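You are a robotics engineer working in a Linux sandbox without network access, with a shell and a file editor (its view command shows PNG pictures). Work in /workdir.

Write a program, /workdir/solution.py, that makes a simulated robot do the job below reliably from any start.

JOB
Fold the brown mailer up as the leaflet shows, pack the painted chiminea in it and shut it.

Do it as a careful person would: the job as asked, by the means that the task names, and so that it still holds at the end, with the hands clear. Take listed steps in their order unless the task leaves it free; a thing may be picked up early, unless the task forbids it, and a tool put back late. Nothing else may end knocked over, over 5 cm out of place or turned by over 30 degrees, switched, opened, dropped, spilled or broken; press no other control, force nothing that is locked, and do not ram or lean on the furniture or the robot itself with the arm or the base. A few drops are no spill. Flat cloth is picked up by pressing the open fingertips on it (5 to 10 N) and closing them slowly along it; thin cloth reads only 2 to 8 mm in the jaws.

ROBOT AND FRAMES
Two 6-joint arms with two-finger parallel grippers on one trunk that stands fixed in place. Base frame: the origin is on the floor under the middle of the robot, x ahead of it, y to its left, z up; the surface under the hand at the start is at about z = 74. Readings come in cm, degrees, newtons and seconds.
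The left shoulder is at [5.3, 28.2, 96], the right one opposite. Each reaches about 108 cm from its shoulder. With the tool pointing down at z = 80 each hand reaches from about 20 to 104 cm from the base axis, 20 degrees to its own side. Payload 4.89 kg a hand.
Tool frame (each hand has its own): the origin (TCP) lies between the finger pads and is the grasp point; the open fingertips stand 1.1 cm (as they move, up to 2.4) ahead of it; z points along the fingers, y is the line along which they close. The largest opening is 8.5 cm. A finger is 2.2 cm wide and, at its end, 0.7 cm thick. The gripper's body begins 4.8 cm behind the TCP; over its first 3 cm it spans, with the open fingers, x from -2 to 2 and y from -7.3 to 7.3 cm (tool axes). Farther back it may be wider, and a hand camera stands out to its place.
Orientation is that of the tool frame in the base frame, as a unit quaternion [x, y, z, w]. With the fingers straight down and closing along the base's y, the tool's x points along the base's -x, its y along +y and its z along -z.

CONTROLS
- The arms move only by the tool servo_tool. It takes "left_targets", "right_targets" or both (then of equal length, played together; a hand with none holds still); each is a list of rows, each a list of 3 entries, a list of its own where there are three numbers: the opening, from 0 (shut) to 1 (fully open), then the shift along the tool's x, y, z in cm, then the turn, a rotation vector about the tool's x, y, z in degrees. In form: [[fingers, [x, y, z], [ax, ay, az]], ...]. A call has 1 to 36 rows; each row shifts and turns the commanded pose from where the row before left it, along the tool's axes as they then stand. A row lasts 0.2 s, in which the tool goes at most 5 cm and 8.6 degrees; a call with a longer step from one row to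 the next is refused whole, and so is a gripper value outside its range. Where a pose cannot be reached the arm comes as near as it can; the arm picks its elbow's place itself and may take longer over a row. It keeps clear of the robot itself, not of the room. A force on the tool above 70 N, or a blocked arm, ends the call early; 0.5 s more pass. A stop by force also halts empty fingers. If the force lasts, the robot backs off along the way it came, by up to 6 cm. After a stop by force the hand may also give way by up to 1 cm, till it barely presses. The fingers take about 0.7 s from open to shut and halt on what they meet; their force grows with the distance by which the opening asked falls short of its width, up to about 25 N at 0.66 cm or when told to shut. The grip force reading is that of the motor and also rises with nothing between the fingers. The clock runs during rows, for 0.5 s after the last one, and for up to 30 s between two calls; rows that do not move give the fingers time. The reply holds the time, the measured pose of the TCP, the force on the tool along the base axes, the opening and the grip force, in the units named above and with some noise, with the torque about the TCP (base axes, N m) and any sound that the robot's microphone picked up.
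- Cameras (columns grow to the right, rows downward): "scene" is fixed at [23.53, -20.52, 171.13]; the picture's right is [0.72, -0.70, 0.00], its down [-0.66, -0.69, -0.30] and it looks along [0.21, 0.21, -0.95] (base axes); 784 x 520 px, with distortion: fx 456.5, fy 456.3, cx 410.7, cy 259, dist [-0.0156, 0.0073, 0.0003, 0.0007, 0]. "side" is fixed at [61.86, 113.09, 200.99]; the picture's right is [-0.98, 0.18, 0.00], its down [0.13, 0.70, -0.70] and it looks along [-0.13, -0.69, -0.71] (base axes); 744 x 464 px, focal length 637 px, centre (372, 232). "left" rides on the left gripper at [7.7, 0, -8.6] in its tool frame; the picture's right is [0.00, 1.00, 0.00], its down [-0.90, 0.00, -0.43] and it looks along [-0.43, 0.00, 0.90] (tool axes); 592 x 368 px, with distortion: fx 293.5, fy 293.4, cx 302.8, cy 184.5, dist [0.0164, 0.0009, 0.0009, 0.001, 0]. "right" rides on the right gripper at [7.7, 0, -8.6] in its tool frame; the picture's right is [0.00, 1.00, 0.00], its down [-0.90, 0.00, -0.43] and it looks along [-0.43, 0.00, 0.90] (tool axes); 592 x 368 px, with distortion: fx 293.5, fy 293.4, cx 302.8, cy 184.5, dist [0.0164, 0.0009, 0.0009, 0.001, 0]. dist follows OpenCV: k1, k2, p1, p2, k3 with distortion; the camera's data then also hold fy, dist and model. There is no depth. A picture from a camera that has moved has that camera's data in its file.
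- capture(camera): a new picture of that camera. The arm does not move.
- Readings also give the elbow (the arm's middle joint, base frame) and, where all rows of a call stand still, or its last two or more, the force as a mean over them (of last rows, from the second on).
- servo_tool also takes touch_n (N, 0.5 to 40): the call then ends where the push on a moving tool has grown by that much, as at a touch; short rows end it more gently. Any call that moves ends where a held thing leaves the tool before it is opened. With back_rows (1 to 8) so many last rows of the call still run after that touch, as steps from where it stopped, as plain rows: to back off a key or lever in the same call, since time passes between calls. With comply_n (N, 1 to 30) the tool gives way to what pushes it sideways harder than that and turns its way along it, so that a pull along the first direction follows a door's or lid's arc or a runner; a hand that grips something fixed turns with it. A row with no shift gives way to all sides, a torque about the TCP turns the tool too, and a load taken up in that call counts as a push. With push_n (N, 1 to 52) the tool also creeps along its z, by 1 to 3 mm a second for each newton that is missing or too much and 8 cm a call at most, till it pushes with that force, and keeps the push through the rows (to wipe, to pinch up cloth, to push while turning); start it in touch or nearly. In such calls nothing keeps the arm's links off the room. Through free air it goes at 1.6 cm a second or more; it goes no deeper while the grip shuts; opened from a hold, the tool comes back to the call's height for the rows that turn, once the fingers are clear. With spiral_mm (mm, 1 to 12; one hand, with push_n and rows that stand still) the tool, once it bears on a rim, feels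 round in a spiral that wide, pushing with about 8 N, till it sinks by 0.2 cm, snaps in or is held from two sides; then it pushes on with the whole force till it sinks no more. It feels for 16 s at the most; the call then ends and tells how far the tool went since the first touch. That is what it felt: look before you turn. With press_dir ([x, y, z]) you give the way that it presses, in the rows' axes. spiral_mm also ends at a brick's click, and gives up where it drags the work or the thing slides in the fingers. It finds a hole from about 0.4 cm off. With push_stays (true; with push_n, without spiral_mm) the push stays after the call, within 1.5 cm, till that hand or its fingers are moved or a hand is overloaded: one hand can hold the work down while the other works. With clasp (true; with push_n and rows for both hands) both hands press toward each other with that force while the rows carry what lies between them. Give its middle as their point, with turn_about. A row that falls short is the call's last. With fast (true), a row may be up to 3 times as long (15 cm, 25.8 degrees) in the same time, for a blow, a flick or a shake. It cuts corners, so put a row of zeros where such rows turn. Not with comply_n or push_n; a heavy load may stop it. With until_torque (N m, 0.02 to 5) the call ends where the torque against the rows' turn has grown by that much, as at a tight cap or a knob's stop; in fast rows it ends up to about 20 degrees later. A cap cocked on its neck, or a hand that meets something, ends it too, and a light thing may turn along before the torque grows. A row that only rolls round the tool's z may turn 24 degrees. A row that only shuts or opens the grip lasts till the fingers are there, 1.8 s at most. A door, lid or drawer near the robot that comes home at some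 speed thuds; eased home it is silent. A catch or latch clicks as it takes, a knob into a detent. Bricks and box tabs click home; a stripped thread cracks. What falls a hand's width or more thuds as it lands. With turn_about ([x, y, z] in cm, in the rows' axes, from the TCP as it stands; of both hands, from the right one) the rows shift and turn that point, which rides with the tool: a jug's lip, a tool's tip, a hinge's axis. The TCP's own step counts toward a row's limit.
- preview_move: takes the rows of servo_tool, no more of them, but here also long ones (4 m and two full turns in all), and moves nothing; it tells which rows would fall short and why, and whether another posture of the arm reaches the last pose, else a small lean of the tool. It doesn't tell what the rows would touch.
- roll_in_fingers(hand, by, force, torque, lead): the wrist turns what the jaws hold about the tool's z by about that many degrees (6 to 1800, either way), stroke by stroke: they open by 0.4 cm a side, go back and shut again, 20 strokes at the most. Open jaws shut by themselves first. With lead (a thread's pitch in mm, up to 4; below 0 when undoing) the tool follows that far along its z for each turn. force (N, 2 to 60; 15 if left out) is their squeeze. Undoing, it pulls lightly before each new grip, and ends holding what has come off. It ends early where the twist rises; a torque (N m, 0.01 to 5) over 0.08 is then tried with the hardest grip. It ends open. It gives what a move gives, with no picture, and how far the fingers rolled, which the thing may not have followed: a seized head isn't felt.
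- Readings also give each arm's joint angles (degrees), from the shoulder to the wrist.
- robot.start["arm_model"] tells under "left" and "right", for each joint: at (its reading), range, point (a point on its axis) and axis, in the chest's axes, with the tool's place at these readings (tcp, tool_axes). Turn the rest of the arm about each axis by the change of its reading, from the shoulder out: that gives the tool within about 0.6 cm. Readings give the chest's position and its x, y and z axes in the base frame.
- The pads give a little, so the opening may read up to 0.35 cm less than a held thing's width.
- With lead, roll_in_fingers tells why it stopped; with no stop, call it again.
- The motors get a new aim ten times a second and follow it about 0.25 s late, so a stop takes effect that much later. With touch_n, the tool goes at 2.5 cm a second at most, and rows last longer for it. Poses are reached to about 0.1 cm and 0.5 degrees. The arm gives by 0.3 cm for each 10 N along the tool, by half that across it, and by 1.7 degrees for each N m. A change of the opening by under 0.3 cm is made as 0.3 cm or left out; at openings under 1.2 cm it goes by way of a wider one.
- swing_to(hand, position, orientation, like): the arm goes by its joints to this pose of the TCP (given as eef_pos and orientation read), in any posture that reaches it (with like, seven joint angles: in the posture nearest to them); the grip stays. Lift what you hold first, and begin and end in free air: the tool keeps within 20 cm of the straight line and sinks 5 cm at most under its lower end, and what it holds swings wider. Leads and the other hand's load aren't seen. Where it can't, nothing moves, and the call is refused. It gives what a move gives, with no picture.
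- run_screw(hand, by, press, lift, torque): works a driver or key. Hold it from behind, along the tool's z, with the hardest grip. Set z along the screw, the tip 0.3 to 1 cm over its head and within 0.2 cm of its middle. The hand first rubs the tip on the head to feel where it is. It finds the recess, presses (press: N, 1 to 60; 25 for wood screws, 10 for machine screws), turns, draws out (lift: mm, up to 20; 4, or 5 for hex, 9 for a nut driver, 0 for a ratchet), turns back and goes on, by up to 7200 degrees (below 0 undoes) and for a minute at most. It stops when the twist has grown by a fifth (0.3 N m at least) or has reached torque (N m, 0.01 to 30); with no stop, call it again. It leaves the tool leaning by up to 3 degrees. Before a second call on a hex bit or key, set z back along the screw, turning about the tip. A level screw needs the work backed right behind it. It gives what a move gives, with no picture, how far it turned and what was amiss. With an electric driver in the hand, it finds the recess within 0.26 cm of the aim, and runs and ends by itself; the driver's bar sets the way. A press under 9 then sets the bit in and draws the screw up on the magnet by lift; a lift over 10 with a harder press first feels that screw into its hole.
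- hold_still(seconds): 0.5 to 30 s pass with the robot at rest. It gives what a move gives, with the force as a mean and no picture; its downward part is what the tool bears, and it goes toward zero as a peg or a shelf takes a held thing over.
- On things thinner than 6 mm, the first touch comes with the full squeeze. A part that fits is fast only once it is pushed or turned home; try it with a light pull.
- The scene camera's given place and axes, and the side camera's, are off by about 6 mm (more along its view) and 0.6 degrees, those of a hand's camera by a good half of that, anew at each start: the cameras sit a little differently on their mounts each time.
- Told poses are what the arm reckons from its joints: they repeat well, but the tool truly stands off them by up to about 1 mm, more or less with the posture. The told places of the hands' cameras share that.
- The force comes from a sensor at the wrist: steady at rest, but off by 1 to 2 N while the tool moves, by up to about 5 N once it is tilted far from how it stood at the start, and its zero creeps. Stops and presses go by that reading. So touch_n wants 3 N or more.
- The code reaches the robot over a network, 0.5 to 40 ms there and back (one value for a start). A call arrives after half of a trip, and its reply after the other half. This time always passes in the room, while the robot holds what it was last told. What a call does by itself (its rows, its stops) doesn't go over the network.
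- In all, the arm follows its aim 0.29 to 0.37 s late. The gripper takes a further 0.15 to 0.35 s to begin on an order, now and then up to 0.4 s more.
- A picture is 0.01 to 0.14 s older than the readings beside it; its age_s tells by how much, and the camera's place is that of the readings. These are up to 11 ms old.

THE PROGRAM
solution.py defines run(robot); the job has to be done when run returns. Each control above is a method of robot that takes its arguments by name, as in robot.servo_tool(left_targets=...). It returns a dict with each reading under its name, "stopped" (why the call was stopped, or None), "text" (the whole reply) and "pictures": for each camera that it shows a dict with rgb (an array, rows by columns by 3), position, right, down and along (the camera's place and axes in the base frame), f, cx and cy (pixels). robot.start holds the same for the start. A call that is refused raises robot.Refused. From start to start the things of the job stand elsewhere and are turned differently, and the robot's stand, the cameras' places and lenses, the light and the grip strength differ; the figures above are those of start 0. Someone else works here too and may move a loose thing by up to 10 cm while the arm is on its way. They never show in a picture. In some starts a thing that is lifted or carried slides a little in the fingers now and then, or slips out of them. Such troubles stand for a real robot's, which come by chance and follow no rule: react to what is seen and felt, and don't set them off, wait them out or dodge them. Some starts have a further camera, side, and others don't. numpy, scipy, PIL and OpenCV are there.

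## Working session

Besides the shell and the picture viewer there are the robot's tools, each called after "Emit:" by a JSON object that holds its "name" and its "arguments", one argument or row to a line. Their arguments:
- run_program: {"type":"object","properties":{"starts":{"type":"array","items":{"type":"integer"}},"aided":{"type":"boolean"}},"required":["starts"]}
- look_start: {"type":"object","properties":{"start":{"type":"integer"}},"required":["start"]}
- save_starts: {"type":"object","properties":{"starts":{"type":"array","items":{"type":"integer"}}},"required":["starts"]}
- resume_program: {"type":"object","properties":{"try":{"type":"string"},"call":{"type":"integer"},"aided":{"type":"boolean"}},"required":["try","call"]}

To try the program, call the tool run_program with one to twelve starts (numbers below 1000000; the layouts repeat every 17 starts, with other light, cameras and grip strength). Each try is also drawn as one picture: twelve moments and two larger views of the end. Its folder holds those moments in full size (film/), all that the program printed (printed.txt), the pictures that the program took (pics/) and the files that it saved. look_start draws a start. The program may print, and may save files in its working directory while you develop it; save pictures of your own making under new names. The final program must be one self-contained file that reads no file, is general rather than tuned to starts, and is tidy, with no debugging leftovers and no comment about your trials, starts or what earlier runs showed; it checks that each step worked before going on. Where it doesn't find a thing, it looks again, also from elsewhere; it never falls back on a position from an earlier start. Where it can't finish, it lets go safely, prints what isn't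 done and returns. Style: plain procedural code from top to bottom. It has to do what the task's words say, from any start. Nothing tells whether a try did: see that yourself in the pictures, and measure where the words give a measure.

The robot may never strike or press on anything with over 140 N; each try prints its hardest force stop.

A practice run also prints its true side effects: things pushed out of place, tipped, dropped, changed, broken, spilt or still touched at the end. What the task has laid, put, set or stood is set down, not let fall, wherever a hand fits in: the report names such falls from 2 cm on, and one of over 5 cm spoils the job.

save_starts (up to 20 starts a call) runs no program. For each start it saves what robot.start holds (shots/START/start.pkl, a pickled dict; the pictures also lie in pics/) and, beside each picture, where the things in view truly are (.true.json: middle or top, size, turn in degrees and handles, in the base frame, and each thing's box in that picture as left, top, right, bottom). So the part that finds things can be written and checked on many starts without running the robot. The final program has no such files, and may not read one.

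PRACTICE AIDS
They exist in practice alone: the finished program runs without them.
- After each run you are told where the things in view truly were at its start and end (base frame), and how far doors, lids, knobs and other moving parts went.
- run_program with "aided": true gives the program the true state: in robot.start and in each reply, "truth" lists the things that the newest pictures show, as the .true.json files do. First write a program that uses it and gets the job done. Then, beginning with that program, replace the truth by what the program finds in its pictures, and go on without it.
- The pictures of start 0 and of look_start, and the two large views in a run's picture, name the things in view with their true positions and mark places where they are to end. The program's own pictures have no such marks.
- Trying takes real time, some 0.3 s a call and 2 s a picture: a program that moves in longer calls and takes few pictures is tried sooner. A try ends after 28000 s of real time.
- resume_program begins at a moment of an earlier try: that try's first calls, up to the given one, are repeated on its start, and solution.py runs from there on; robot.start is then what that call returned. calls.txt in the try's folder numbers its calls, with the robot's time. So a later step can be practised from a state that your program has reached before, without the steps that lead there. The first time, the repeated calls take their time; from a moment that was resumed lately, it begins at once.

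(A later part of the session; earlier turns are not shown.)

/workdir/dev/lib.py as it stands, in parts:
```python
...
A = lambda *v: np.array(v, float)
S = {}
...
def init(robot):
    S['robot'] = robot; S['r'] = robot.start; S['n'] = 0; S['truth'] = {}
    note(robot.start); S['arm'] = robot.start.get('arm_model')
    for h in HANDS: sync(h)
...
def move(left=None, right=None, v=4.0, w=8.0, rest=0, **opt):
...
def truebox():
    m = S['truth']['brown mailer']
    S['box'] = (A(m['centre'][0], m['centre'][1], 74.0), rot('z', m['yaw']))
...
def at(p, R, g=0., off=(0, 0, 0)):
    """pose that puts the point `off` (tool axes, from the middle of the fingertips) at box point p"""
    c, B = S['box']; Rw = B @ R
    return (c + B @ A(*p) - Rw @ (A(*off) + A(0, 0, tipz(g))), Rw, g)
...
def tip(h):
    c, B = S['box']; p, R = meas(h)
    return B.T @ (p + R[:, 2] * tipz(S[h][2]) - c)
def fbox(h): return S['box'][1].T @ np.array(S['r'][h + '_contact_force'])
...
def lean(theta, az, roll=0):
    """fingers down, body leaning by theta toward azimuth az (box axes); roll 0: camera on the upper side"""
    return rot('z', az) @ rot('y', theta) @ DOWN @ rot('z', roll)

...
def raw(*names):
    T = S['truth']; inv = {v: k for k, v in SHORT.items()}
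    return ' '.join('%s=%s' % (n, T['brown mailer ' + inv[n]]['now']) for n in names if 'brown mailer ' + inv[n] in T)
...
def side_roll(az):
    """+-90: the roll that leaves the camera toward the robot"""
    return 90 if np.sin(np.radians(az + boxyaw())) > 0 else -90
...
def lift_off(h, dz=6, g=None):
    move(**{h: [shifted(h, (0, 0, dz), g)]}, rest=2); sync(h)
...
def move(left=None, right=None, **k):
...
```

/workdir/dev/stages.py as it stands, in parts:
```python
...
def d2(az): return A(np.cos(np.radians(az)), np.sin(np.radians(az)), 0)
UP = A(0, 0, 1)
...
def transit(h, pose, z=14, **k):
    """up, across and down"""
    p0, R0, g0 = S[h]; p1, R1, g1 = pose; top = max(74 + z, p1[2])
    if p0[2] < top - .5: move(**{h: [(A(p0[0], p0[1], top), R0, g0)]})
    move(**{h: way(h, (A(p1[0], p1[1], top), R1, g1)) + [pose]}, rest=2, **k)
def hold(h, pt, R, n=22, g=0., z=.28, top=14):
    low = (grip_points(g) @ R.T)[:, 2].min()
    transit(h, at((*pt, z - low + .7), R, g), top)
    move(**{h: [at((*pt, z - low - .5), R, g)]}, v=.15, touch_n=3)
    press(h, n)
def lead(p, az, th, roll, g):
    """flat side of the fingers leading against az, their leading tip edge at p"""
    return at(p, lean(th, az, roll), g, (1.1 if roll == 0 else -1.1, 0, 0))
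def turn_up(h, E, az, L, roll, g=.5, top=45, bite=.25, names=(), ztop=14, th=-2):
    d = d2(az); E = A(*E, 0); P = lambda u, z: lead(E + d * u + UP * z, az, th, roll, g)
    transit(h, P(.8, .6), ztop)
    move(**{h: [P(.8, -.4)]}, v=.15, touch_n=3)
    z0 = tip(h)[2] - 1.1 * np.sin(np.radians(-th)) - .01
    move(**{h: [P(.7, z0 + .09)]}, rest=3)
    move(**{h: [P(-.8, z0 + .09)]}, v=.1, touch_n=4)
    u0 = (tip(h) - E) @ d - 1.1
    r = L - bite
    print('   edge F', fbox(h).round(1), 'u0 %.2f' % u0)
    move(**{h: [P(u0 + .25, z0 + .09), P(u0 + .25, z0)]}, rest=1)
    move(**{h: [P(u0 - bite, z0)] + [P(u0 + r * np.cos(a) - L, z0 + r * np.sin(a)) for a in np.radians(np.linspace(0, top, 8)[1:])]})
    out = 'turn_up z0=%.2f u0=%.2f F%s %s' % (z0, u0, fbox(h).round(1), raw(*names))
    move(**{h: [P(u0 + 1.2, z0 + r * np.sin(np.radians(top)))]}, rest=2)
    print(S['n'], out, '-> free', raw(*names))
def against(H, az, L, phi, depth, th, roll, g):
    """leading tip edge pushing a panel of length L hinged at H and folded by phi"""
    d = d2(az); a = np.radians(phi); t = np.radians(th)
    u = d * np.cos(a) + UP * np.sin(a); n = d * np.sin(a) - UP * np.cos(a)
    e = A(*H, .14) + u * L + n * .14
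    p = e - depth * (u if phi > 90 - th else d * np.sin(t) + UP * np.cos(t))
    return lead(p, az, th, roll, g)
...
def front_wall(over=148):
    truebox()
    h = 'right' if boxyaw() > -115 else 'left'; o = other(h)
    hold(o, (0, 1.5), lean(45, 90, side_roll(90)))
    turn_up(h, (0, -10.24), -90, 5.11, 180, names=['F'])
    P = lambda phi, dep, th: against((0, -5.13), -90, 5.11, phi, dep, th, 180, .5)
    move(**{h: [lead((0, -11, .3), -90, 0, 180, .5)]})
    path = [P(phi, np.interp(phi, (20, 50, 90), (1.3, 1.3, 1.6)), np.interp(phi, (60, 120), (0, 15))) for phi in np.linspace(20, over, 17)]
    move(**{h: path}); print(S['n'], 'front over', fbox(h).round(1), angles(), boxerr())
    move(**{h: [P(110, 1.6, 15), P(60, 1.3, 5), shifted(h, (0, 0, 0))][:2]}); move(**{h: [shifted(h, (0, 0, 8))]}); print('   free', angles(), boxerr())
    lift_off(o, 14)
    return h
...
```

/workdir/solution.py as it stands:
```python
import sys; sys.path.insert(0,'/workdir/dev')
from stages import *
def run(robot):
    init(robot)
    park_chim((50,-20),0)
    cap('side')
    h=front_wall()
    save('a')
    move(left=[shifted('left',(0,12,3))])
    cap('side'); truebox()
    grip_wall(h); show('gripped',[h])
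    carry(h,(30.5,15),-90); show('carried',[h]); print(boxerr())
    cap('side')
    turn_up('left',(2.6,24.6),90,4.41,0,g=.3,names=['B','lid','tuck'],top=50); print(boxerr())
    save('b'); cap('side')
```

Emit:
{"name": "run_program", "arguments": {
  "starts": [16],
  "aided": true
}}

```text
start 16: the program ran to its end; ended at 74 s after 39 calls; force stops 0; side effects: none; picture: runs/027_start16/film.png
truly, at the start (base frame, cm): brown mailer middle [30.9, 16.0, 74.1], turned -79.0 degrees; painted chiminea middle [38.6, -10.2, 75.3], turned -70.0 degrees; brown mailer inside top [31.3, 16.1, 74.3], turned -79.0 degrees; mailer leaflet middle [70.3, 26.6, 87.3], turned -94.0 degrees; brown mailer right lid wing middle [47.6, 10.0, 74.1], turned to 0.0 degrees (shut 90.0, open 0.0); brown mailer right back ear middle [40.2, 7.4, 74.1], turned to 0.0 degrees (shut 90.0, open 0.0); brown mailer right inner wall middle [33.9, -0.3, 74.1], turned to 0.0 degrees (shut 90.0, open 0.0); brown mailer right wall top middle [33.4, 2.5, 74.1], turned to -0.0 degrees (shut 90.0, open 0.0); brown mailer left lid wing middle [44.3, 27.7, 74.1], turned to 0.0 degrees (shut 90.0, open 0.0); brown mailer right outer wall middle [32.9, 5.3, 74.1], turned to -0.0 degrees (shut 90.0, open 0.0); brown mailer tuck flap middle [52.9, 20.2, 74.1], turned to -0.0 degrees (shut 90.0, open 0.0); brown mailer lid middle [45.9, 18.8, 74.1], turned to -0.0 degrees (shut 90.0, open 0.0); brown mailer left back ear middle [36.4, 27.5, 74.1], turned to 0.0 degrees (shut 90.0, open 0.0); brown mailer back wall middle [38.5, 17.5, 74.1], turned to -0.0 degrees (shut 90.0, open 0.0); brown mailer right front ear middle [25.3, 4.6, 74.1], turned to -0.0 degrees (shut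 90.0, open 0.0); brown mailer left inner wall middle [27.8, 32.3, 74.1], turned to -0.0 degrees (shut 90.0, open 0.0)
truly, at the end (base frame, cm): brown mailer middle [30.3, 16.1, 74.2], turned -78.0 degrees; painted chiminea middle [50.0, -21.1, 75.3], turned 0.0 degrees; brown mailer inside top [30.7, 16.2, 74.3], turned -78.0 degrees; brown mailer front wall middle [22.8, 14.5, 74.2], turned to -0.0 degrees (shut 90.0, open 0.0); brown mailer right front ear middle [25.0, 4.6, 74.2], turned to 0.1 degrees (shut 90.0, open 0.0); brown mailer right outer wall middle [32.6, 5.5, 74.2], turned to 0.1 degrees (shut 90.0, open 0.0); brown mailer tuck flap middle [52.2, 20.8, 74.2], turned to -0.0 degrees (shut 90.0, open 0.0); brown mailer right lid wing middle [47.2, 10.5, 74.2], turned to 0.1 degrees (shut 90.0, open 0.0); brown mailer right wall top middle [33.1, 2.6, 74.2], turned to -0.0 degrees (shut 90.0, open 0.0); brown mailer left front ear middle [20.8, 24.6, 74.2], turned to 0.0 degrees (shut 90.0, open 0.0); brown mailer back wall middle [37.8, 17.7, 74.2], turned to 0.0 degrees (shut 90.0, open 0.0); brown mailer lid middle [45.2, 19.3, 74.2], turned to 0.0 degrees (shut 90.0, open 0.0); brown mailer left outer wall middle [28.0, 26.8, 74.2], turned to 0.0 degrees (shut 90.0, open 0.0); brown mailer right inner wall middle [33.7, -0.1, 74.2], turned to -0.0 degrees (shut 90.0, open 0.0); brown mailer right back ear middle [39.8, 7.7, 74.2], turned to 0.1 degrees (shut 90.0, open 0.0); brown mailer left wall top middle [27.4, 29.6, 74.2], turned to -0.0 degrees (shut 90.0, open 0.0)
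truly, parts that move: brown mailer right lid wing turns from 90 (shut) to 0 (open) degrees: 0 at the start, 0 to 0.1 on the way, 0.1 at the end; brown mailer right back ear turns from 90 (shut) to 0 (open) degrees: 0 at the start, 0 to 0.1 on the way, 0.1 at the end; brown mailer right inner wall turns from 90 (shut) to 0 (open) degrees: 0 at the start, 0 to 0 on the way, -0 at the end; brown mailer right wall top turns from 90 (shut) to 0 (open) degrees: -0 at the start, -0 to -0 on the way, -0 at the end; brown mailer left lid wing turns from 90 (shut) to 0 (open) degrees: 0 at the start, 0 to 0 on the way, -0 at the end; brown mailer right outer wall turns from 90 (shut) to 0 (open) degrees: -0 at the start, -0 to 0.1 on the way, 0.1 at the end; brown mailer tuck flap turns from 90 (shut) to 0 (open) degrees: -0 at the start, -0 to -0 on the way, -0 at the end; brown mailer lid turns from 90 (shut) to 0 (open) degrees: -0 at the start, -0 to -0 on the way, 0 at the end
chim grip 3.4
   edge F [-0.3 -0.3 -0.6] u0 -0.01
18 turn_up z0=-0.02 u0=-0.01 F[-0.7  0.2 -0.5] F=-0.0 -> free F=-0.0
20 front over [-0.1  0.2  0.3] box [31.0, 16.0, 74.1] -79.0 t0 err [0.  0.1] 0
   free box [31.0, 16.0, 74.1] -79.0 t0 err [0.  0.1] 0
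CHECKPOINT a call 23
29 gripped t=56 | r (2.54,-5.14,0.79) F(-0.4,0.3,-0.5) w0.00 | box [31.0, 16.0, 74.2] -79.0 t0
30 carried t=57 | r (2.51,-5.12,0.78) F(0.2,-0.0,-0.2) w0.00 | box [31.0, 16.0, 74.2] -79.0 t0
err [-1.   0.5] 11
   edge F [0.1 0.5 2.9] u0 -0.83
38 turn_up z0=-0.04 u0=-0.83 F[0.4 0.2 0.1] B=0.0 lid=0.0 tuck=-0.0 -> free B=0.0 lid=0.0 tuck=-0.0
err [-1.1 -0.2] 12
CHECKPOINT b call 38
```

```bash
cd /workdir; python3 - <<'E'
import re
t=open('runs/027_start16/log.txt').read().split('\n#')
for b in t[9:20]:
    L=b.split('\n'); print(L[0]); print('\n'.join('   '+l for l in L[1:] if re.match(r'(right_eef|right_contact|right_mean|left_contact|left_eef)',l) or not re.match(r'(time|left|right|chest|truth)',l))[:700])
E
ls runs/024_start9; sed -n 1,60p runs/024_start9/solution.py; cat runs/024_start9/printed.txt
```

```text
10 servo_tool {'push_n': 22, 'push_stays': True, 'press_dir': [np.float64(0.0009906487550980225), np.float64(0.7059610691017453), np.float64(0.7082499470721938)]}
   left_eef_pos: [34.02, 16.58, 76.26]
   left_contact_force: [-3.6, -1.5, 20.1]
   right_eef_pos: [49.99, -20.01, 86.77]
   right_contact_force: [0.3, 0.2, -0.8]
   right_mean force: [0.42, 0.33, -0.79]
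11 servo_tool {}
   left_eef_pos: [34.02, 16.58, 76.26]
   left_contact_force: [-3.8, -1.4, 23.2]
   right_eef_pos: [49.96, -20.02, 87.97]
   right_contact_force: [0.3, 0.1, -0.5]
12 servo_tool {}
   left_eef_pos: [34.03, 16.58, 76.26]
   left_contact_force: [-4.2, -1.1, 23.5]
   right_eef_pos: [19.07, 13.76, 76.83]
   right_contact_force: [0.0, 0.1, -0.5]
   right_mean force: [0.24, 0.43, -0.65]
13 servo_tool {'touch_n': 3}
   left_eef_pos: [34.03, 16.58, 76.26]
   left_contact_force: [-3.9, -1.1, 23.6]
   right_eef_pos: [18.99, 13.71, 76.27]
   right_contact_force: [0.5, 0.6, 0.3]
   stopped in row 6 (right hand): the force on the tool changed by as much as was asked; the commanded pose now lies on the row's line, as far along as the tool got
14 servo_tool {}
   left_eef_pos: [34.03, 16.58, 76.26]
   left_contact_force: [-4.0, -1.3, 23.6]
   right_eef_pos: [19.17, 13.72, 76.37]
   right_contact_force: [0.0, 0.4, -0.1]
   right_mean force: [0.03, 0.28, -0.21]
15 servo_tool {'touch_n': 4}
   left_eef_pos: [34.03, 16.58, 76.26]
   left_contact_force: [-3.7, -1.4, 23.2]
   right_eef_pos: [19.85, 13.86, 76.33]
   right_contact_force: [-0.3, 0.2, -0.6]
   stopped in row 10 (right hand): the force on the tool changed by as much as was asked; the commanded pose now lies on the row's line, as far along as the tool got
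16 servo_tool {}
   left_eef_pos: [34.03, 16.58, 76.26]
   left_contact_force: [-3.8, -1.4, 23.4]
   right_eef_pos: [19.6, 13.8, 76.28]
   right_contact_force: [-0.1, 0.3, 0.6]
17 servo_tool {}
   left_eef_pos: [34.1, 16.59, 76.28]
   left_contact_force: [-2.1, -0.8, 22.8]
   right_eef_pos: [21.55, 14.13, 79.68]
   right_contact_force: [0.1, 0.7, -0.5]
18 servo_tool {}
   left_eef_pos: [34.1, 16.59, 76.28]
   left_contact_force: [-2.2, -1.2, 22.5]
   right_eef_pos: [18.67, 13.59, 79.66]
   right_contact_force: [0.6, 0.4, 0.0]
   right_mean force: [0.14, 0.22, -0.15]
19 servo_tool {}
   left_eef_pos: [34.1, 16.59, 76.28]
   left_contact_force: [-2.5, -1.6, 22.9]
   right_eef_pos: [19.02, 13.65, 76.57]
   right_contact_force: [0.0, 0.9, -0.1]
20 servo_tool {}
   left_eef_pos: [34.11, 16.59, 76.28]
   left_contact_force: [-1.9, -1.2, 22.8]
   right_eef_pos: [27.03, 15.28, 78.0]
   right_contact_force: [0.2, 0.1, 0.3]
calls.txt
film
film.png
log.txt
pics
printed.txt
solution.py
import sys; sys.path.insert(0,'/workdir/dev')
from lib import *
def trial(h,E,az,g,th0,push,th1,adv,up,names,pre=0,w=8.4):
    truebox(); B=lambda th,u,z: blade(E,az,th,u,z,g)
    go(**{h:B(th0,1.0,3)}); move(**{h:[B(th0,1.0,.5)]},rest=2)
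    move(**{h:[B(th0,1.0,-.4)]},v=.15,touch_n=3)
    z0=tip(h)[2]-((4.25*g+.43)*np.sin(np.radians(th0)))-.02
    f0=fbox(h)
    move(**{h:[B(th0,.5,z0)]},v=.5,rest=2)
    move(**{h:[B(th0,-.6,z0)]},v=.1,touch_n=4)
    d=A(np.cos(np.radians(az)),np.sin(np.radians(az))); u0=(tip(h)[:2]-A(*E))@d+4.25*g*np.cos(np.radians(th0))
    out='th%d push%.1f ->%d adv%.1f up%.1f pre%.1f z0=%.2f u0=%.2f'%(th0,push,th1,adv,up,pre,z0,u0)
    if pre:
        move(**{h:[B(th0,u0-push,z0),B(th0,u0-push-.15,z0+pre)]},v=.4,rest=1); out+=' | pre F%s %s'%(fbox(h).round(1),raw(*names))
        move(**{h:[B(th0,u0+.5,z0+pre),B(th0,u0+.5,z0)]},v=.4,rest=2); out+=' %s'%raw(*names)
        move(**{h:[B(th0,-.9,z0)]},v=.1,touch_n=4)
        u0=(tip(h)[:2]-A(*E))@d+4.25*g*np.cos(np.radians(th0))
    path=[B(th0,u0-push,z0)]+[B(th0+(th1-th0)*t,u0-push-adv*t,z0+up*t) for t in np.linspace(0,1,8)[1:]]
    move(**{h:path},rest=2,w=w); out+=' | F%s %s'%(fbox(h).round(1),raw(*names))
    move(**{h:[B(th1,u0-push-adv-.7,z0+up)]},v=.3,rest=2); out+=' | F%s %s'%(fbox(h).round(1),raw(*names))
    move(**{h:[B(th1,1.5,z0+.3),B(th0,1.5,3)]},v=2); print(out,'|',raw(*names),S['truth']['brown mailer']['centre'][:2])
def run(robot):
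    init(robot); truebox()
    hold('left',(0,1),lean(35,90,0),22)
    h='right'; az=-90
    go(right=blade((4,-10.24),az,6,1.5,8,1))
    cap('right'); cap('side')
    for X,push,th1,adv,up,pre in ((3,.2,50,.3,.0,0),(-3,.2,50,.3,.0,.6),(3,.35,55,.4,.0,0),(-3,.35,55,.4,.1,.6),(3,.1,55,.6,.1,.6),(-3,.2,55,.1,.1,.6)):
        trial(h,(X,-10.24),az,1,3,push,th1,adv,up,['F'],pre)
th3 push0.2 ->50 adv0.3 up0.0 pre0.0 z0=-0.01 u0=-0.04 | F[ 1.3 -4.5  6.7] F=3.7 | F[  1.  -16.2   6.8] F=3.4 | F=1.1 [40.5, 19.7]
   !! hands 0.3 apart at waypoint 4 of call 16
th3 push0.2 ->50 adv0.3 up0.0 pre0.6 z0=-0.04 u0=-0.01 | pre F[ 2.3 -9.3 -0.7] F=5.8 F=0.8 | F[ 0.1 -0.9  4.2] F=-0.0 | F[ 1.3 -1.9  4.3] F=-0.0 | F=0.0 [40.5, 19.7]
   !! hands 0.5 apart at waypoint 0 of call 27
th3 push0.3 ->55 adv0.4 up0.0 pre0.0 z0=-0.00 u0=0.02 | F[  4.  -11.8   9.6] F=4.7 | F[  1.7 -16.3   8.4] F=4.4 | F=0.8 [40.4, 20.1]
   !! hands 0.6 apart at waypoint 2 of call 35
th3 push0.3 ->55 adv0.4 up0.1 pre0.6 z0=-0.00 u0=0.00 | pre F[ -0.9 -12.   -0.2] F=5.9 F=0.5 | F[ -2.2 -12.    4.9] F=5.2 | F[ -3.4 -19.3   6.4] F=4.8 | F=0.8 [40.4, 20.5]
   !! hands 0.2 apart at waypoint 0 of call 46
th3 push0.1 ->55 adv0.6 up0.1 pre0.6 z0=-0.03 u0=0.02 | pre F[-1.9 -6.7 -1.6] F=5.4 F=0.7 | F[  1.9 -12.1   8.1] F=5.6 | F[  3.2 -22.    8.4] F=5.3 | F=0.7 [40.4, 20.7]
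   !! hands 0.2 apart at waypoint 2 of call 57
   !! hands 0.4 apart at waypoint 1 of call 67
th3 push0.2 ->55 adv0.1 up0.1 pre0.6 z0=0.01 u0=0.01 | pre F[ 0.5 -8.9 -1.1] F=6.5 F=0.4 | F[ 1.  -5.5  3.8] F=2.9 | F[ -1.2 -18.2   4.5] F=2.6 | F=1.1 [40.4, 20.8]
```

```bash
cd /workdir; cat runs/025_start9/solution.py; cat runs/025_start9/printed.txt; cat runs/027_start16/calls.txt | sed -n 10,22p | cut -c1-200
```

```text
import sys; sys.path.insert(0,'/workdir/dev')
from lib import *
def edge_lift(h,E,az,L,names,n,extra,g=1.,th0=3,stops=(20,35,50,70)):
    truebox(); B=lambda u,z: blade(E,az,th0,u,z,g)
    go(**{h:B(1.0,6)}); move(**{h:[B(1.0,.5)]},rest=2)
    move(**{h:[B(1.0,-.4)]},v=.15,touch_n=3)
    z0=tip(h)[2]-((4.25*g+.43)*np.sin(np.radians(th0)))-.02
    move(**{h:[B(.5,z0)]},v=.5,rest=2)
    move(**{h:[B(-.6,z0)]},v=.1,touch_n=4)
    d=A(np.cos(np.radians(az)),np.sin(np.radians(az))); u0=(tip(h)[:2]-A(*E))@d+4.25*g*np.cos(np.radians(th0))
    print('z0=%.2f u0=%.2f'%(z0,u0))
    def P(a):
        r=L+u0-n-extra*min(a/35,1); t=np.radians(a)
        return B(r*np.cos(t)-L,z0+r*np.sin(t)-max(0,a-35)*.04)
    a0=0
    for a1 in stops:
        move(**{h:[P(a) for a in np.linspace(a0,a1,int((a1-a0)/5)+1)]},rest=0); a0=a1
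        print('  ',a1,'F',fbox(h).round(1),raw(*names),S['truth']['brown mailer']['centre'],S['truth']['brown mailer']['tilt'])
    move(**{h:[shifted(h,bd(*d*4,0)),shifted(h,bd(*d*5,8))]},rest=2); print('   free',raw(*names))
def run(robot):
    init(robot); truebox(); box=S['box']
    S['box']=(A(0,0,74),np.eye(3))
    for g in (1.,0.):
      for th in (0,15,30,45,60):
        R=lean(th,-90,-90); P=lambda z: at((35,-25,z),R,g,(0,-4.25*g,0))
        go(right=P(3)); move(right=[P(1.2)],rest=2); move(right=[P(-.5)],v=.12,touch_n=3)
        p,Rm=meas('right'); print('g',g,'th',th,'inner vertex z %.3f'%((p+Rm@A(0,-4.25*g,tipz(g)))[2]-74),'F',S['r']['right_contact_force'])
        move(right=[P(3)])
    truebox()
    hold('left',(0,1.5),lean(35,90,0),22)
    go(right=blade((4,-10.24),-90,6,1.5,8,1))
    cap('right'); cap('side')
    edge_lift('right',(3,-10.24),-90,5.11,['F'],.3,.1,stops=(35,50,70))
    go(right=blade((4,-20),-90,6,1.5,12,1))
    lift_off('left',12); go(left=blade((0,24.6),90,3,1,12,1)); cap('left')
    truebox(); hold('right',(0,0),lean(30,-90,0),18)
    edge_lift('left',(0,24.6),90,19.47,['B','lid','tuck'],.15,.4,stops=(35,50,70))
    go(left=blade((0,24.6),90,3,1,22,1))
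    lift_off('right',20)
g 1.0 th 0 inner vertex z -0.020 F [0.0, -0.3, 0.7]
g 1.0 th 15 inner vertex z 0.129 F [-0.3, 0.6, 1.3]
g 1.0 th 30 inner vertex z 0.256 F [0.5, 0.9, 1.9]
g 1.0 th 45 inner vertex z 0.407 F [0.4, 1.3, 2.5]
g 1.0 th 60 inner vertex z 0.616 F [0.7, 1.0, 3.6]
g 0.0 th 0 inner vertex z 0.020 F [0.0, 0.0, 0.6]
g 0.0 th 15 inner vertex z 0.099 F [0.3, 1.1, 0.2]
g 0.0 th 30 inner vertex z 0.224 F [-0.1, 0.5, 1.0]
g 0.0 th 45 inner vertex z 0.337 F [0.7, 0.5, 1.7]
g 0.0 th 60 inner vertex z 1.046 F [0.9, 0.7, 2.7]
z0=-0.00 u0=-0.01
   35 F [-0.  -8.8 -0.4] F=31.2 [40.5, 19.5, 74.1] 0
   50 F [ -0.9 -15.7   7.9] F=41.5 [40.5, 19.6, 74.1] 0
   70 F [ -3.9 -22.   27.6] F=59.3 [40.5, 19.6, 74.1] 0
   free F=26.3
z0=-0.02 u0=0.09
   35 F [ 0.2  0.6 -0.2] B=-0.0 lid=4.7 tuck=0.3 [40.5, 19.6, 74.1] 0
   50 F [0.6 0.4 0.1] B=-0.0 lid=4.7 tuck=0.3 [40.5, 19.6, 74.1] 0
   !! hands 0.5 apart at waypoint 4 of call 72
   70 F [0.5 0.3 0.4] B=-0.0 lid=4.7 tuck=0.3 [40.5, 19.6, 74.1] 0
   free B=0.0 lid=4.7 tuck=0.3
10 20.9 s servo_tool
11 21.8 s servo_tool
12 25.9 s servo_tool
13 27.7 s servo_tool
14 29.2 s servo_tool
15 31.8 s servo_tool
16 33.1 s servo_tool
17 35.4 s servo_tool
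18 36.7 s servo_tool
19 37.6 s servo_tool
20 41.7 s servo_tool
21 43.0 s servo_tool
22 44.1 s servo_tool
```

```bash
cd /workdir; python3 - <<'E'
s=open('dev/stages.py').read()
i=s.index('def turn_up'); j=s.index('def against')
s=s[:i]+'''def turn_up(h, E, az, L, top=45, bite=.3, extra=.1, names=(), ztop=14, th=3, g=1., roll=None):
    d = d2(az); E = A(*E, 0); roll = roll or side_roll(az); off = A(0, np.sign(roll) * 4.25 * g, 0); R = lean(th, az, roll)
    P = lambda u, z: at(E + d * u + UP * z, R, g, off)
    here = lambda: tip(h) + R @ off - E
    transit(h, P(.8, .6), ztop)
    move(**{h: [P(.8, -.4)]}, v=.15, touch_n=3)
    z0 = here()[2] - .01
    move(**{h: [P(.7, z0 + .09)]}, rest=3)
    move(**{h: [P(-.8, z0 + .09)]}, v=.1, touch_n=4)
    u0 = here() @ d
    arc = lambda a: P((L - bite - extra * min(a / 35, 1)) * np.cos(np.radians(a)) - L + u0, z0 + (L - bite - extra * min(a / 35, 1)) * np.sin(np.radians(a)))
    move(**{h: [P(u0 + .2, z0 + .09), P(u0 + .2, z0), P(u0 + .2, z0), P(u0, z0), arc(0), arc(0)] + [arc(a) for a in np.linspace(0, top, int(top / 5) + 1)[1:]]})
    out = 'turn_up z0=%.2f u0=%.2f F%s %s' % (z0, u0, fbox(h).round(1), raw(*names))
    move(**{h: [P(u0 + 1.2, z0 + L * np.sin(np.radians(top)))]}, rest=2)
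    print(S['n'], out, '-> free', raw(*names))
'''+s[j:]
s=s.replace("turn_up(h, (0, -10.24), -90, 5.11, 180, names=['F'])","turn_up(h, (2.6, -10.24), -90, 5.11, names=['F'])\n    transit(h, lead((0, -11.5, .3), -90, 0, 180, .5), 8)")
open('dev/stages.py','w').write(s)
s=open('solution.py').read()
s=s.replace("turn_up('left',(2.6,24.6),90,4.41,0,g=.3,names=['B','lid','tuck'],top=50)","turn_up('left',(2.6,24.6),90,4.41,names=['B','lid','tuck'],top=50)")
open('solution.py','w').write(s)
E
```

```text
(no output)
```

Emit:
{"name": "run_program", "arguments": {
  "starts": [16],
  "aided": true
}}

```text
start 16: the program ran to its end; ended at 81 s after 39 calls; force stops 0; side effects: none; picture: runs/028_start16/film.png
truly, at the start (base frame, cm): brown mailer middle [30.9, 16.0, 74.1], turned -79.0 degrees; painted chiminea middle [38.6, -10.2, 75.3], turned -70.0 degrees; brown mailer inside top [31.3, 16.1, 74.3], turned -79.0 degrees; mailer leaflet middle [70.3, 26.6, 87.3], turned -94.0 degrees; brown mailer right lid wing middle [47.6, 10.0, 74.1], turned to 0.0 degrees (shut 90.0, open 0.0); brown mailer right back ear middle [40.2, 7.4, 74.1], turned to 0.0 degrees (shut 90.0, open 0.0); brown mailer right inner wall middle [33.9, -0.3, 74.1], turned to 0.0 degrees (shut 90.0, open 0.0); brown mailer right wall top middle [33.4, 2.5, 74.1], turned to -0.0 degrees (shut 90.0, open 0.0); brown mailer left lid wing middle [44.3, 27.7, 74.1], turned to 0.0 degrees (shut 90.0, open 0.0); brown mailer right outer wall middle [32.9, 5.3, 74.1], turned to -0.0 degrees (shut 90.0, open 0.0); brown mailer tuck flap middle [52.9, 20.2, 74.1], turned to -0.0 degrees (shut 90.0, open 0.0); brown mailer lid middle [45.9, 18.8, 74.1], turned to -0.0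 degrees (shut 90.0, open 0.0); brown mailer left back ear middle [36.4, 27.5, 74.1], turned to 0.0 degrees (shut 90.0, open 0.0); brown mailer back wall middle [38.5, 17.5, 74.1], turned to -0.0 degrees (shut 90.0, open 0.0); brown mailer right front ear middle [25.3, 4.6, 74.1], turned to -0.0 degrees (shut 90.0, open 0.0); brown mailer left inner wall middle [27.8, 32.3, 74.1], turned to -0.0 degrees (shut 90.0, open 0.0)
truly, at the end (base frame, cm): brown mailer middle [31.0, 16.0, 74.2], turned -79.0 degrees; painted chiminea middle [50.0, -21.2, 75.3], turned 0.0 degrees; brown mailer inside top [31.4, 16.1, 74.3], turned -79.0 degrees; brown mailer front wall middle [23.5, 14.6, 74.2], turned to -0.0 degrees (shut 90.0, open 0.0); brown mailer right lid wing middle [47.8, 10.1, 74.2], turned to -0.0 degrees (shut 90.0, open 0.0); brown mailer right front ear middle [25.5, 4.6, 74.2], turned to 0.0 degrees (shut 90.0, open 0.0); brown mailer tuck flap middle [53.0, 20.3, 74.2], turned to -0.0 degrees (shut 90.0, open 0.0); brown mailer lid middle [46.0, 18.9, 74.2], turned to -0.0 degrees (shut 90.0, open 0.0); brown mailer right outer wall middle [33.1, 5.3, 74.2], turned to 0.0 degrees (shut 90.0, open 0.0); brown mailer right back ear middle [40.3, 7.4, 74.2], turned to 0.0 degrees (shut 90.0, open 0.0); brown mailer left front ear middle [21.6, 24.6, 74.2], turned to 0.0 degrees (shut 90.0, open 0.0); brown mailer right wall top middle [33.6, 2.5, 74.2], turned to -0.0 degrees (shut 90.0, open 0.0); brown mailer back wall middle [38.6, 17.5, 74.2], turned to 0.0 degrees (shut 90.0, open 0.0); brown mailer left outer wall middle [28.9, 26.7, 74.2], turned to 0.0 degrees (shut 90.0, open 0.0); brown mailer right inner wall middle [34.1, -0.3, 74.2], turned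 to -0.0 degrees (shut 90.0, open 0.0); brown mailer left lid wing middle [44.3, 27.8, 74.2], turned to 0.0 degrees (shut 90.0, open 0.0)
truly, parts that move: brown mailer right lid wing turns from 90 (shut) to 0 (open) degrees: 0 at the start, 0 to 0 on the way, -0 at the end; brown mailer right back ear turns from 90 (shut) to 0 (open) degrees: 0 at the start, 0 to 0 on the way, 0 at the end; brown mailer right inner wall turns from 90 (shut) to 0 (open) degrees: 0 at the start, 0 to 0 on the way, -0 at the end; brown mailer right wall top turns from 90 (shut) to 0 (open) degrees: -0 at the start, -0 to -0 on the way, -0 at the end; brown mailer left lid wing turns from 90 (shut) to 0 (open) degrees: 0 at the start, 0 to 0 on the way, 0 at the end; brown mailer right outer wall turns from 90 (shut) to 0 (open) degrees: -0 at the start, -0 to -0 on the way, 0 at the end; brown mailer tuck flap turns from 90 (shut) to 0 (open) degrees: -0 at the start, -0 to -0 on the way, -0 at the end; brown mailer lid turns from 90 (shut) to 0 (open) degrees: -0 at the start, -0 to -0 on the way, -0 at the end
chim grip 3.4
17 turn_up z0=-0.00 u0=0.01 F[-0.3 -0.1 -0.5] F=-0.0 -> free F=-0.0
   #19 right hand out of reach, approached as far as the arm can: row 14 (row 14: the arm would meet the robot's body; short by 0.6 cm and 0.0 degrees)
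21 front over [-0.2 -0.1 -0.2] box [31.0, 16.0, 74.1] -79.0 t0 err [0.  0.1] 0
   free box [31.0, 16.0, 74.1] -79.0 t0 err [0.  0.1] 0
CHECKPOINT a call 24
30 gripped t=63 | r (2.60,-5.13,0.82) F(0.2,-0.1,-0.3) w0.00 | box [31.0, 16.0, 74.2] -79.0 t0
31 carried t=64 | r (2.65,-5.13,0.83) F(0.0,0.2,-0.4) w0.00 | box [31.0, 16.0, 74.2] -79.0 t0
err [-1.   0.5] 11
38 turn_up z0=-0.05 u0=-0.83 F[ 0.1  0.6 -0.1] B=0.0 lid=-0.0 tuck=-0.0 -> free B=0.0 lid=-0.0 tuck=-0.0
err [-1.   0.5] 11
CHECKPOINT b call 38
```

```bash
cd /workdir; cat > dev/lg.py <<'E'
import re,sys,glob
run=glob.glob('/workdir/runs/%s*'%sys.argv[1])[0]; a,b=int(sys.argv[2]),int(sys.argv[3]); hs=sys.argv[4] if len(sys.argv)>4 else 'left|right'
t=('\n'+open(run+'/log.txt').read()).split('\n#')[1:]
for x in t:
    L=x.split('\n'); n=int(L[0].split()[0])
    if a<=n<=b:
        print(L[0][:60],*[l.replace('_eef_pos','').replace('_contact_force',' F').replace('right','r').replace('left','l') for l in L[1:] if re.match(r'(%s)_(eef|contact|ft)'%hs,l)],*[l[:60] for l in L[1:] if l and not re.match(r'(time|left|right|chest|truth)',l)])
E
python3 dev/lg.py 028 12 19; echo; python3 dev/lg.py 025 44 58
```

```text
12 servo_tool {} l: [34.0, 16.64, 76.26] l F: [-3.4, -1.1, 22.8] l_ft_torque: [0.1, 0.09, -0.08] r: [24.54, 12.11, 76.01] r F: [0.2, 0.0, -0.1] r_ft_torque: [-0.02, 0.05, 0.01]
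13 servo_tool {'touch_n': 3} l: [34.01, 16.64, 76.26] l F: [-3.5, -1.2, 23.3] l_ft_torque: [0.11, 0.09, -0.08] r: [24.54, 12.11, 75.32] r F: [0.6, 0.0, 0.1] r_ft_torque: [-0.02, 0.09, 0.01] stopped in row 7 (right hand): the force on the tool changed
14 servo_tool {} l: [34.01, 16.64, 76.26] l F: [-3.3, -1.3, 23.1] l_ft_torque: [0.12, 0.13, -0.08] r: [24.77, 12.11, 75.4] r F: [0.2, 0.0, -0.1] r_ft_torque: [-0.01, 0.04, 0.0]
15 servo_tool {'touch_n': 4} l: [34.01, 16.64, 76.26] l F: [-3.7, -0.9, 23.5] l_ft_torque: [0.09, 0.04, -0.05] r: [25.45, 12.24, 75.38] r F: [-0.1, 0.0, 0.1] r_ft_torque: [-0.02, 0.02, 0.0] stopped in row 10 (right hand): the force on the tool change
16 servo_tool {} l: [34.08, 16.64, 76.27] l F: [-1.5, -0.6, 22.9] l_ft_torque: [0.09, 0.04, 0.01] r: [27.21, 12.69, 78.65] r F: [-0.2, 0.3, -0.5] r_ft_torque: [-0.05, -0.03, -0.01]
17 servo_tool {} l: [34.08, 16.64, 76.27] l F: [-1.6, -0.9, 23.0] l_ft_torque: [0.1, 0.04, -0.01] r: [24.33, 12.12, 78.94] r F: [0.8, 0.3, -0.2] r_ft_torque: [-0.05, 0.12, 0.0]
18 servo_tool {} l: [34.08, 16.64, 76.27] l F: [-1.4, -1.2, 22.6] l_ft_torque: [0.1, 0.07, -0.04] r: [24.31, 12.09, 82.01] r F: [0.5, 0.5, -0.4] r_ft_torque: [-0.09, 0.06, 0.0]
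19 servo_tool {} l: [34.08, 16.64, 76.27] l F: [-1.2, -1.2, 23.0] l_ft_torque: [0.13, 0.05, -0.08] r: [18.56, 13.65, 77.1] r F: [0.2, 0.5, 0.0] r_ft_torque: [-0.09, 0.03, 0.0]

44 servo_tool {'push_n': 22, 'push_stays': True, 'press_dir' l: [40.1, 22.2, 76.82] l F: [-2.7, -1.1, 21.5] l_ft_torque: [-0.14, 0.09, -0.01] r: [34.97, -27.04, 78.23] r F: [0.7, 0.4, 1.6] r_ft_torque: [-0.23, 0.14, 0.04]
45 servo_tool {} l: [40.1, 22.2, 76.82] l F: [-2.4, -1.8, 21.6] l_ft_torque: [-0.17, 0.06, 0.01] r: [45.2, 12.3, 83.75] r F: [0.1, 0.6, 0.3] r_ft_torque: [-0.08, 0.01, 0.0]
46 capture {'camera': 'right'} taken
47 capture {'camera': 'side'} taken
48 servo_tool {} l: [40.1, 22.2, 76.82] l F: [-2.8, -1.0, 22.1] l_ft_torque: [-0.13, 0.06, 0.01] r: [44.12, 12.7, 81.52] r F: [0.0, 0.1, 0.5] r_ft_torque: [-0.02, 0.0, 0.03]
49 servo_tool {} l: [40.11, 22.2, 76.82] l F: [-2.6, -1.5, 21.5] l_ft_torque: [-0.13, 0.08, -0.01] r: [44.06, 12.69, 76.0] r F: [0.1, 0.2, 0.3] r_ft_torque: [-0.03, 0.03, 0.02]
50 servo_tool {'touch_n': 3} l: [40.11, 22.2, 76.82] l F: [-2.6, -1.1, 21.5] l_ft_torque: [-0.16, 0.07, 0.0] r: [44.12, 12.73, 75.35] r F: [0.0, 0.3, 0.3] r_ft_torque: [-0.04, 0.02, 0.02] stopped in row 6 (right hand): the force on the tool changed
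51 servo_tool {} l: [40.11, 22.2, 76.82] l F: [-2.6, -1.2, 21.6] l_ft_torque: [-0.14, 0.06, 0.01] r: [44.02, 13.2, 75.33] r F: [-1.0, 0.9, 1.4] r_ft_torque: [-0.13, 0.0, -0.03]
52 servo_tool {'touch_n': 4} l: [40.11, 22.2, 76.82] l F: [-2.5, -1.2, 21.9] l_ft_torque: [-0.13, 0.08, 0.01] r: [43.96, 13.7, 75.31] r F: [0.5, -0.2, 0.1] r_ft_torque: [-0.06, -0.02, 0.03] stopped in row 8 (right hand): the force on the tool changed
53 servo_tool {} l: [40.11, 22.29, 76.82] l F: [-2.4, 2.3, 21.2] l_ft_torque: [-0.03, 0.07, 0.03] r: [44.01, 14.64, 77.96] r F: [0.9, -8.8, -0.4] r_ft_torque: [-0.09, -0.02, 0.04]
54 servo_tool {} l: [40.13, 22.37, 76.82] l F: [-1.9, 5.2, 20.8] l_ft_torque: [0.03, 0.08, 0.03] r: [44.01, 15.33, 78.6] r F: [0.7, -15.7, 7.9] r_ft_torque: [-0.55, -0.08, 0.1]
55 servo_tool {} l: [40.12, 22.41, 76.82] l F: [-1.9, 7.3, 22.9] l_ft_torque: [0.06, 0.07, 0.02] r: [43.89, 16.62, 79.49] r F: [-1.6, -22.3, 27.6] r_ft_torque: [-1.43, -0.07, 0.08]
56 servo_tool {} l: [40.13, 22.41, 76.82] l F: [-2.1, 5.0, 21.1] l_ft_torque: [0.04, 0.07, 0.01] r: [44.17, 12.24, 86.29] r F: [-0.4, 0.3, -0.3] r_ft_torque: [-0.04, -0.05, -0.01]
57 servo_tool {} l: [40.13, 22.41, 76.82] l F: [-2.0, 5.6, 20.8] l_ft_torque: [0.02, 0.06, 0.01] r: [46.21, 2.55, 87.57] r F: [0.1, 0.2, 0.2] r_ft_torque: [-0.06, 0.04, 0.0]
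58 servo_tool {} l: [40.04, 22.1, 88.22] l F: [-0.1, 0.7, -0.8] l_ft_torque: [-0.21, -0.02, -0.03] r: [46.23, 2.56, 87.55] r F: [0.1, 0.2, 0.5] r_ft_torque: [-0.04, 0.03, 0.0]
```

View /workdir/runs/028_start16/film.png

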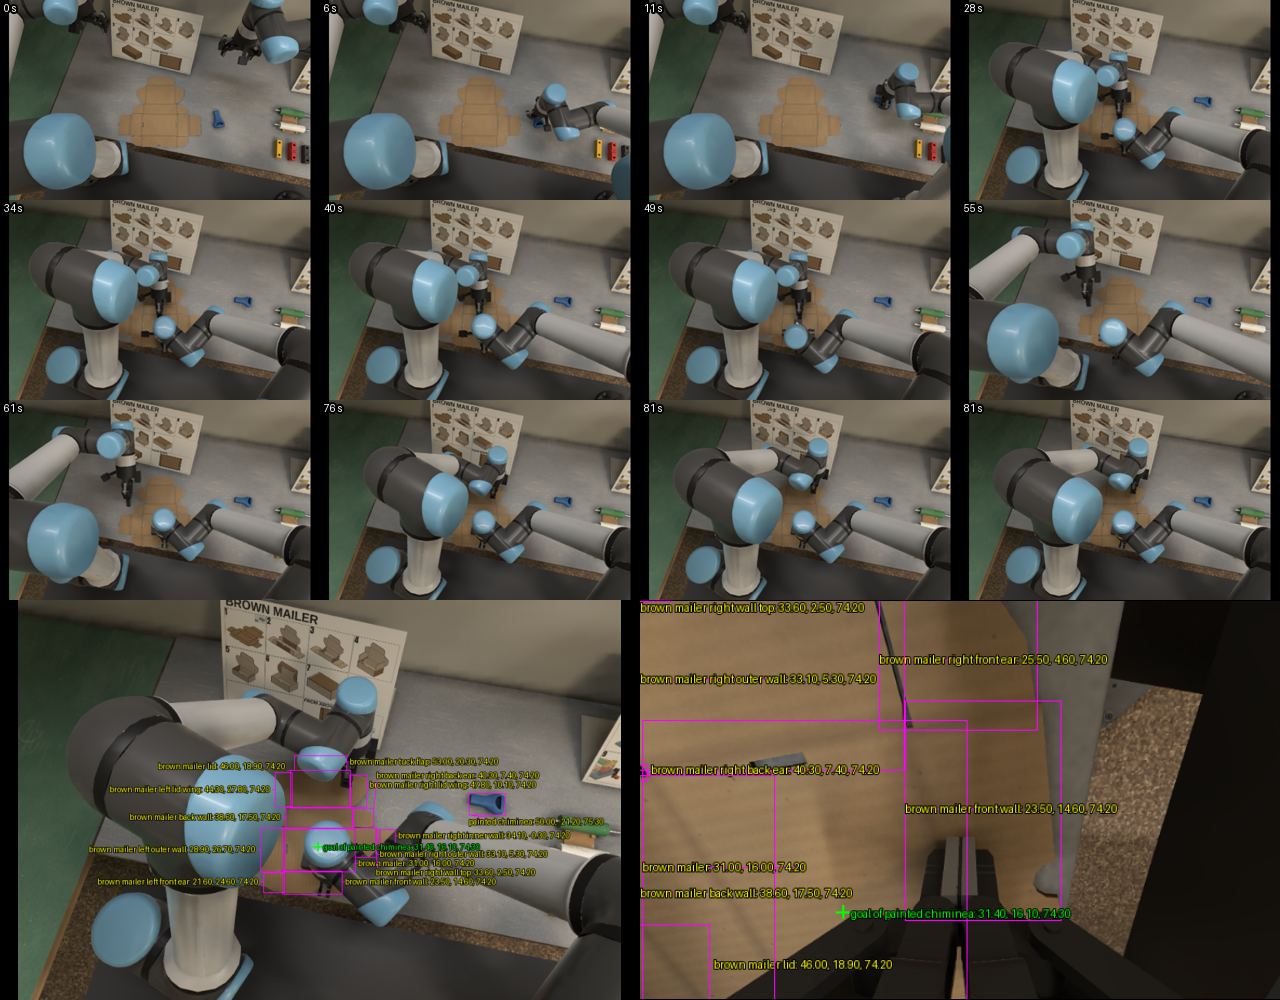

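```bash
cd /workdir; cat > solution.py <<'E'
import sys; sys.path.insert(0,'/workdir/dev')
from stages import *
def run(robot):
    init(robot); truebox()
    hold('left', (0, 1.5), lean(45, 90, side_roll(90)))
    h='right'; az=-90; d=d2(az); th=3; g=1.; roll=side_roll(az); off = A(0, np.sign(roll) * 4.25 * g, 0); R = lean(th, az, roll)
    for X,bite in ((2.6,.3),(-2.6,.45),(4,.2)):
        E=A(X,-10.24,0)
        P = lambda u, z: at(E + d * u + UP * z, R, g, off)
        here = lambda: tip(h) + R @ off - E
        transit(h, P(.8, .6), 8)
        move(**{h: [P(.8, -.4)]}, v=.15, touch_n=3)
        z0 = here()[2] - .01
        move(**{h: [P(.3, z0)]}, rest=3)
        print('z0',z0)
        for u,z in [(0,0),(-.1,0),(-bite,0),(-bite,.15),(-bite,.3),(-bite-.03,.6),(-bite-.1,1.0)]:
            move(**{h:[P(u,z0+z)]},rest=2); print('  ',u,z,here().round(2),fbox(h).round(1),fbox('left').round(1),raw('F'),S['truth']['brown mailer']['centre'])
        move(**{h:[P(1,z0+1)]},rest=2)
    lift_off('left',10)
E
```

```text
(no output)
```

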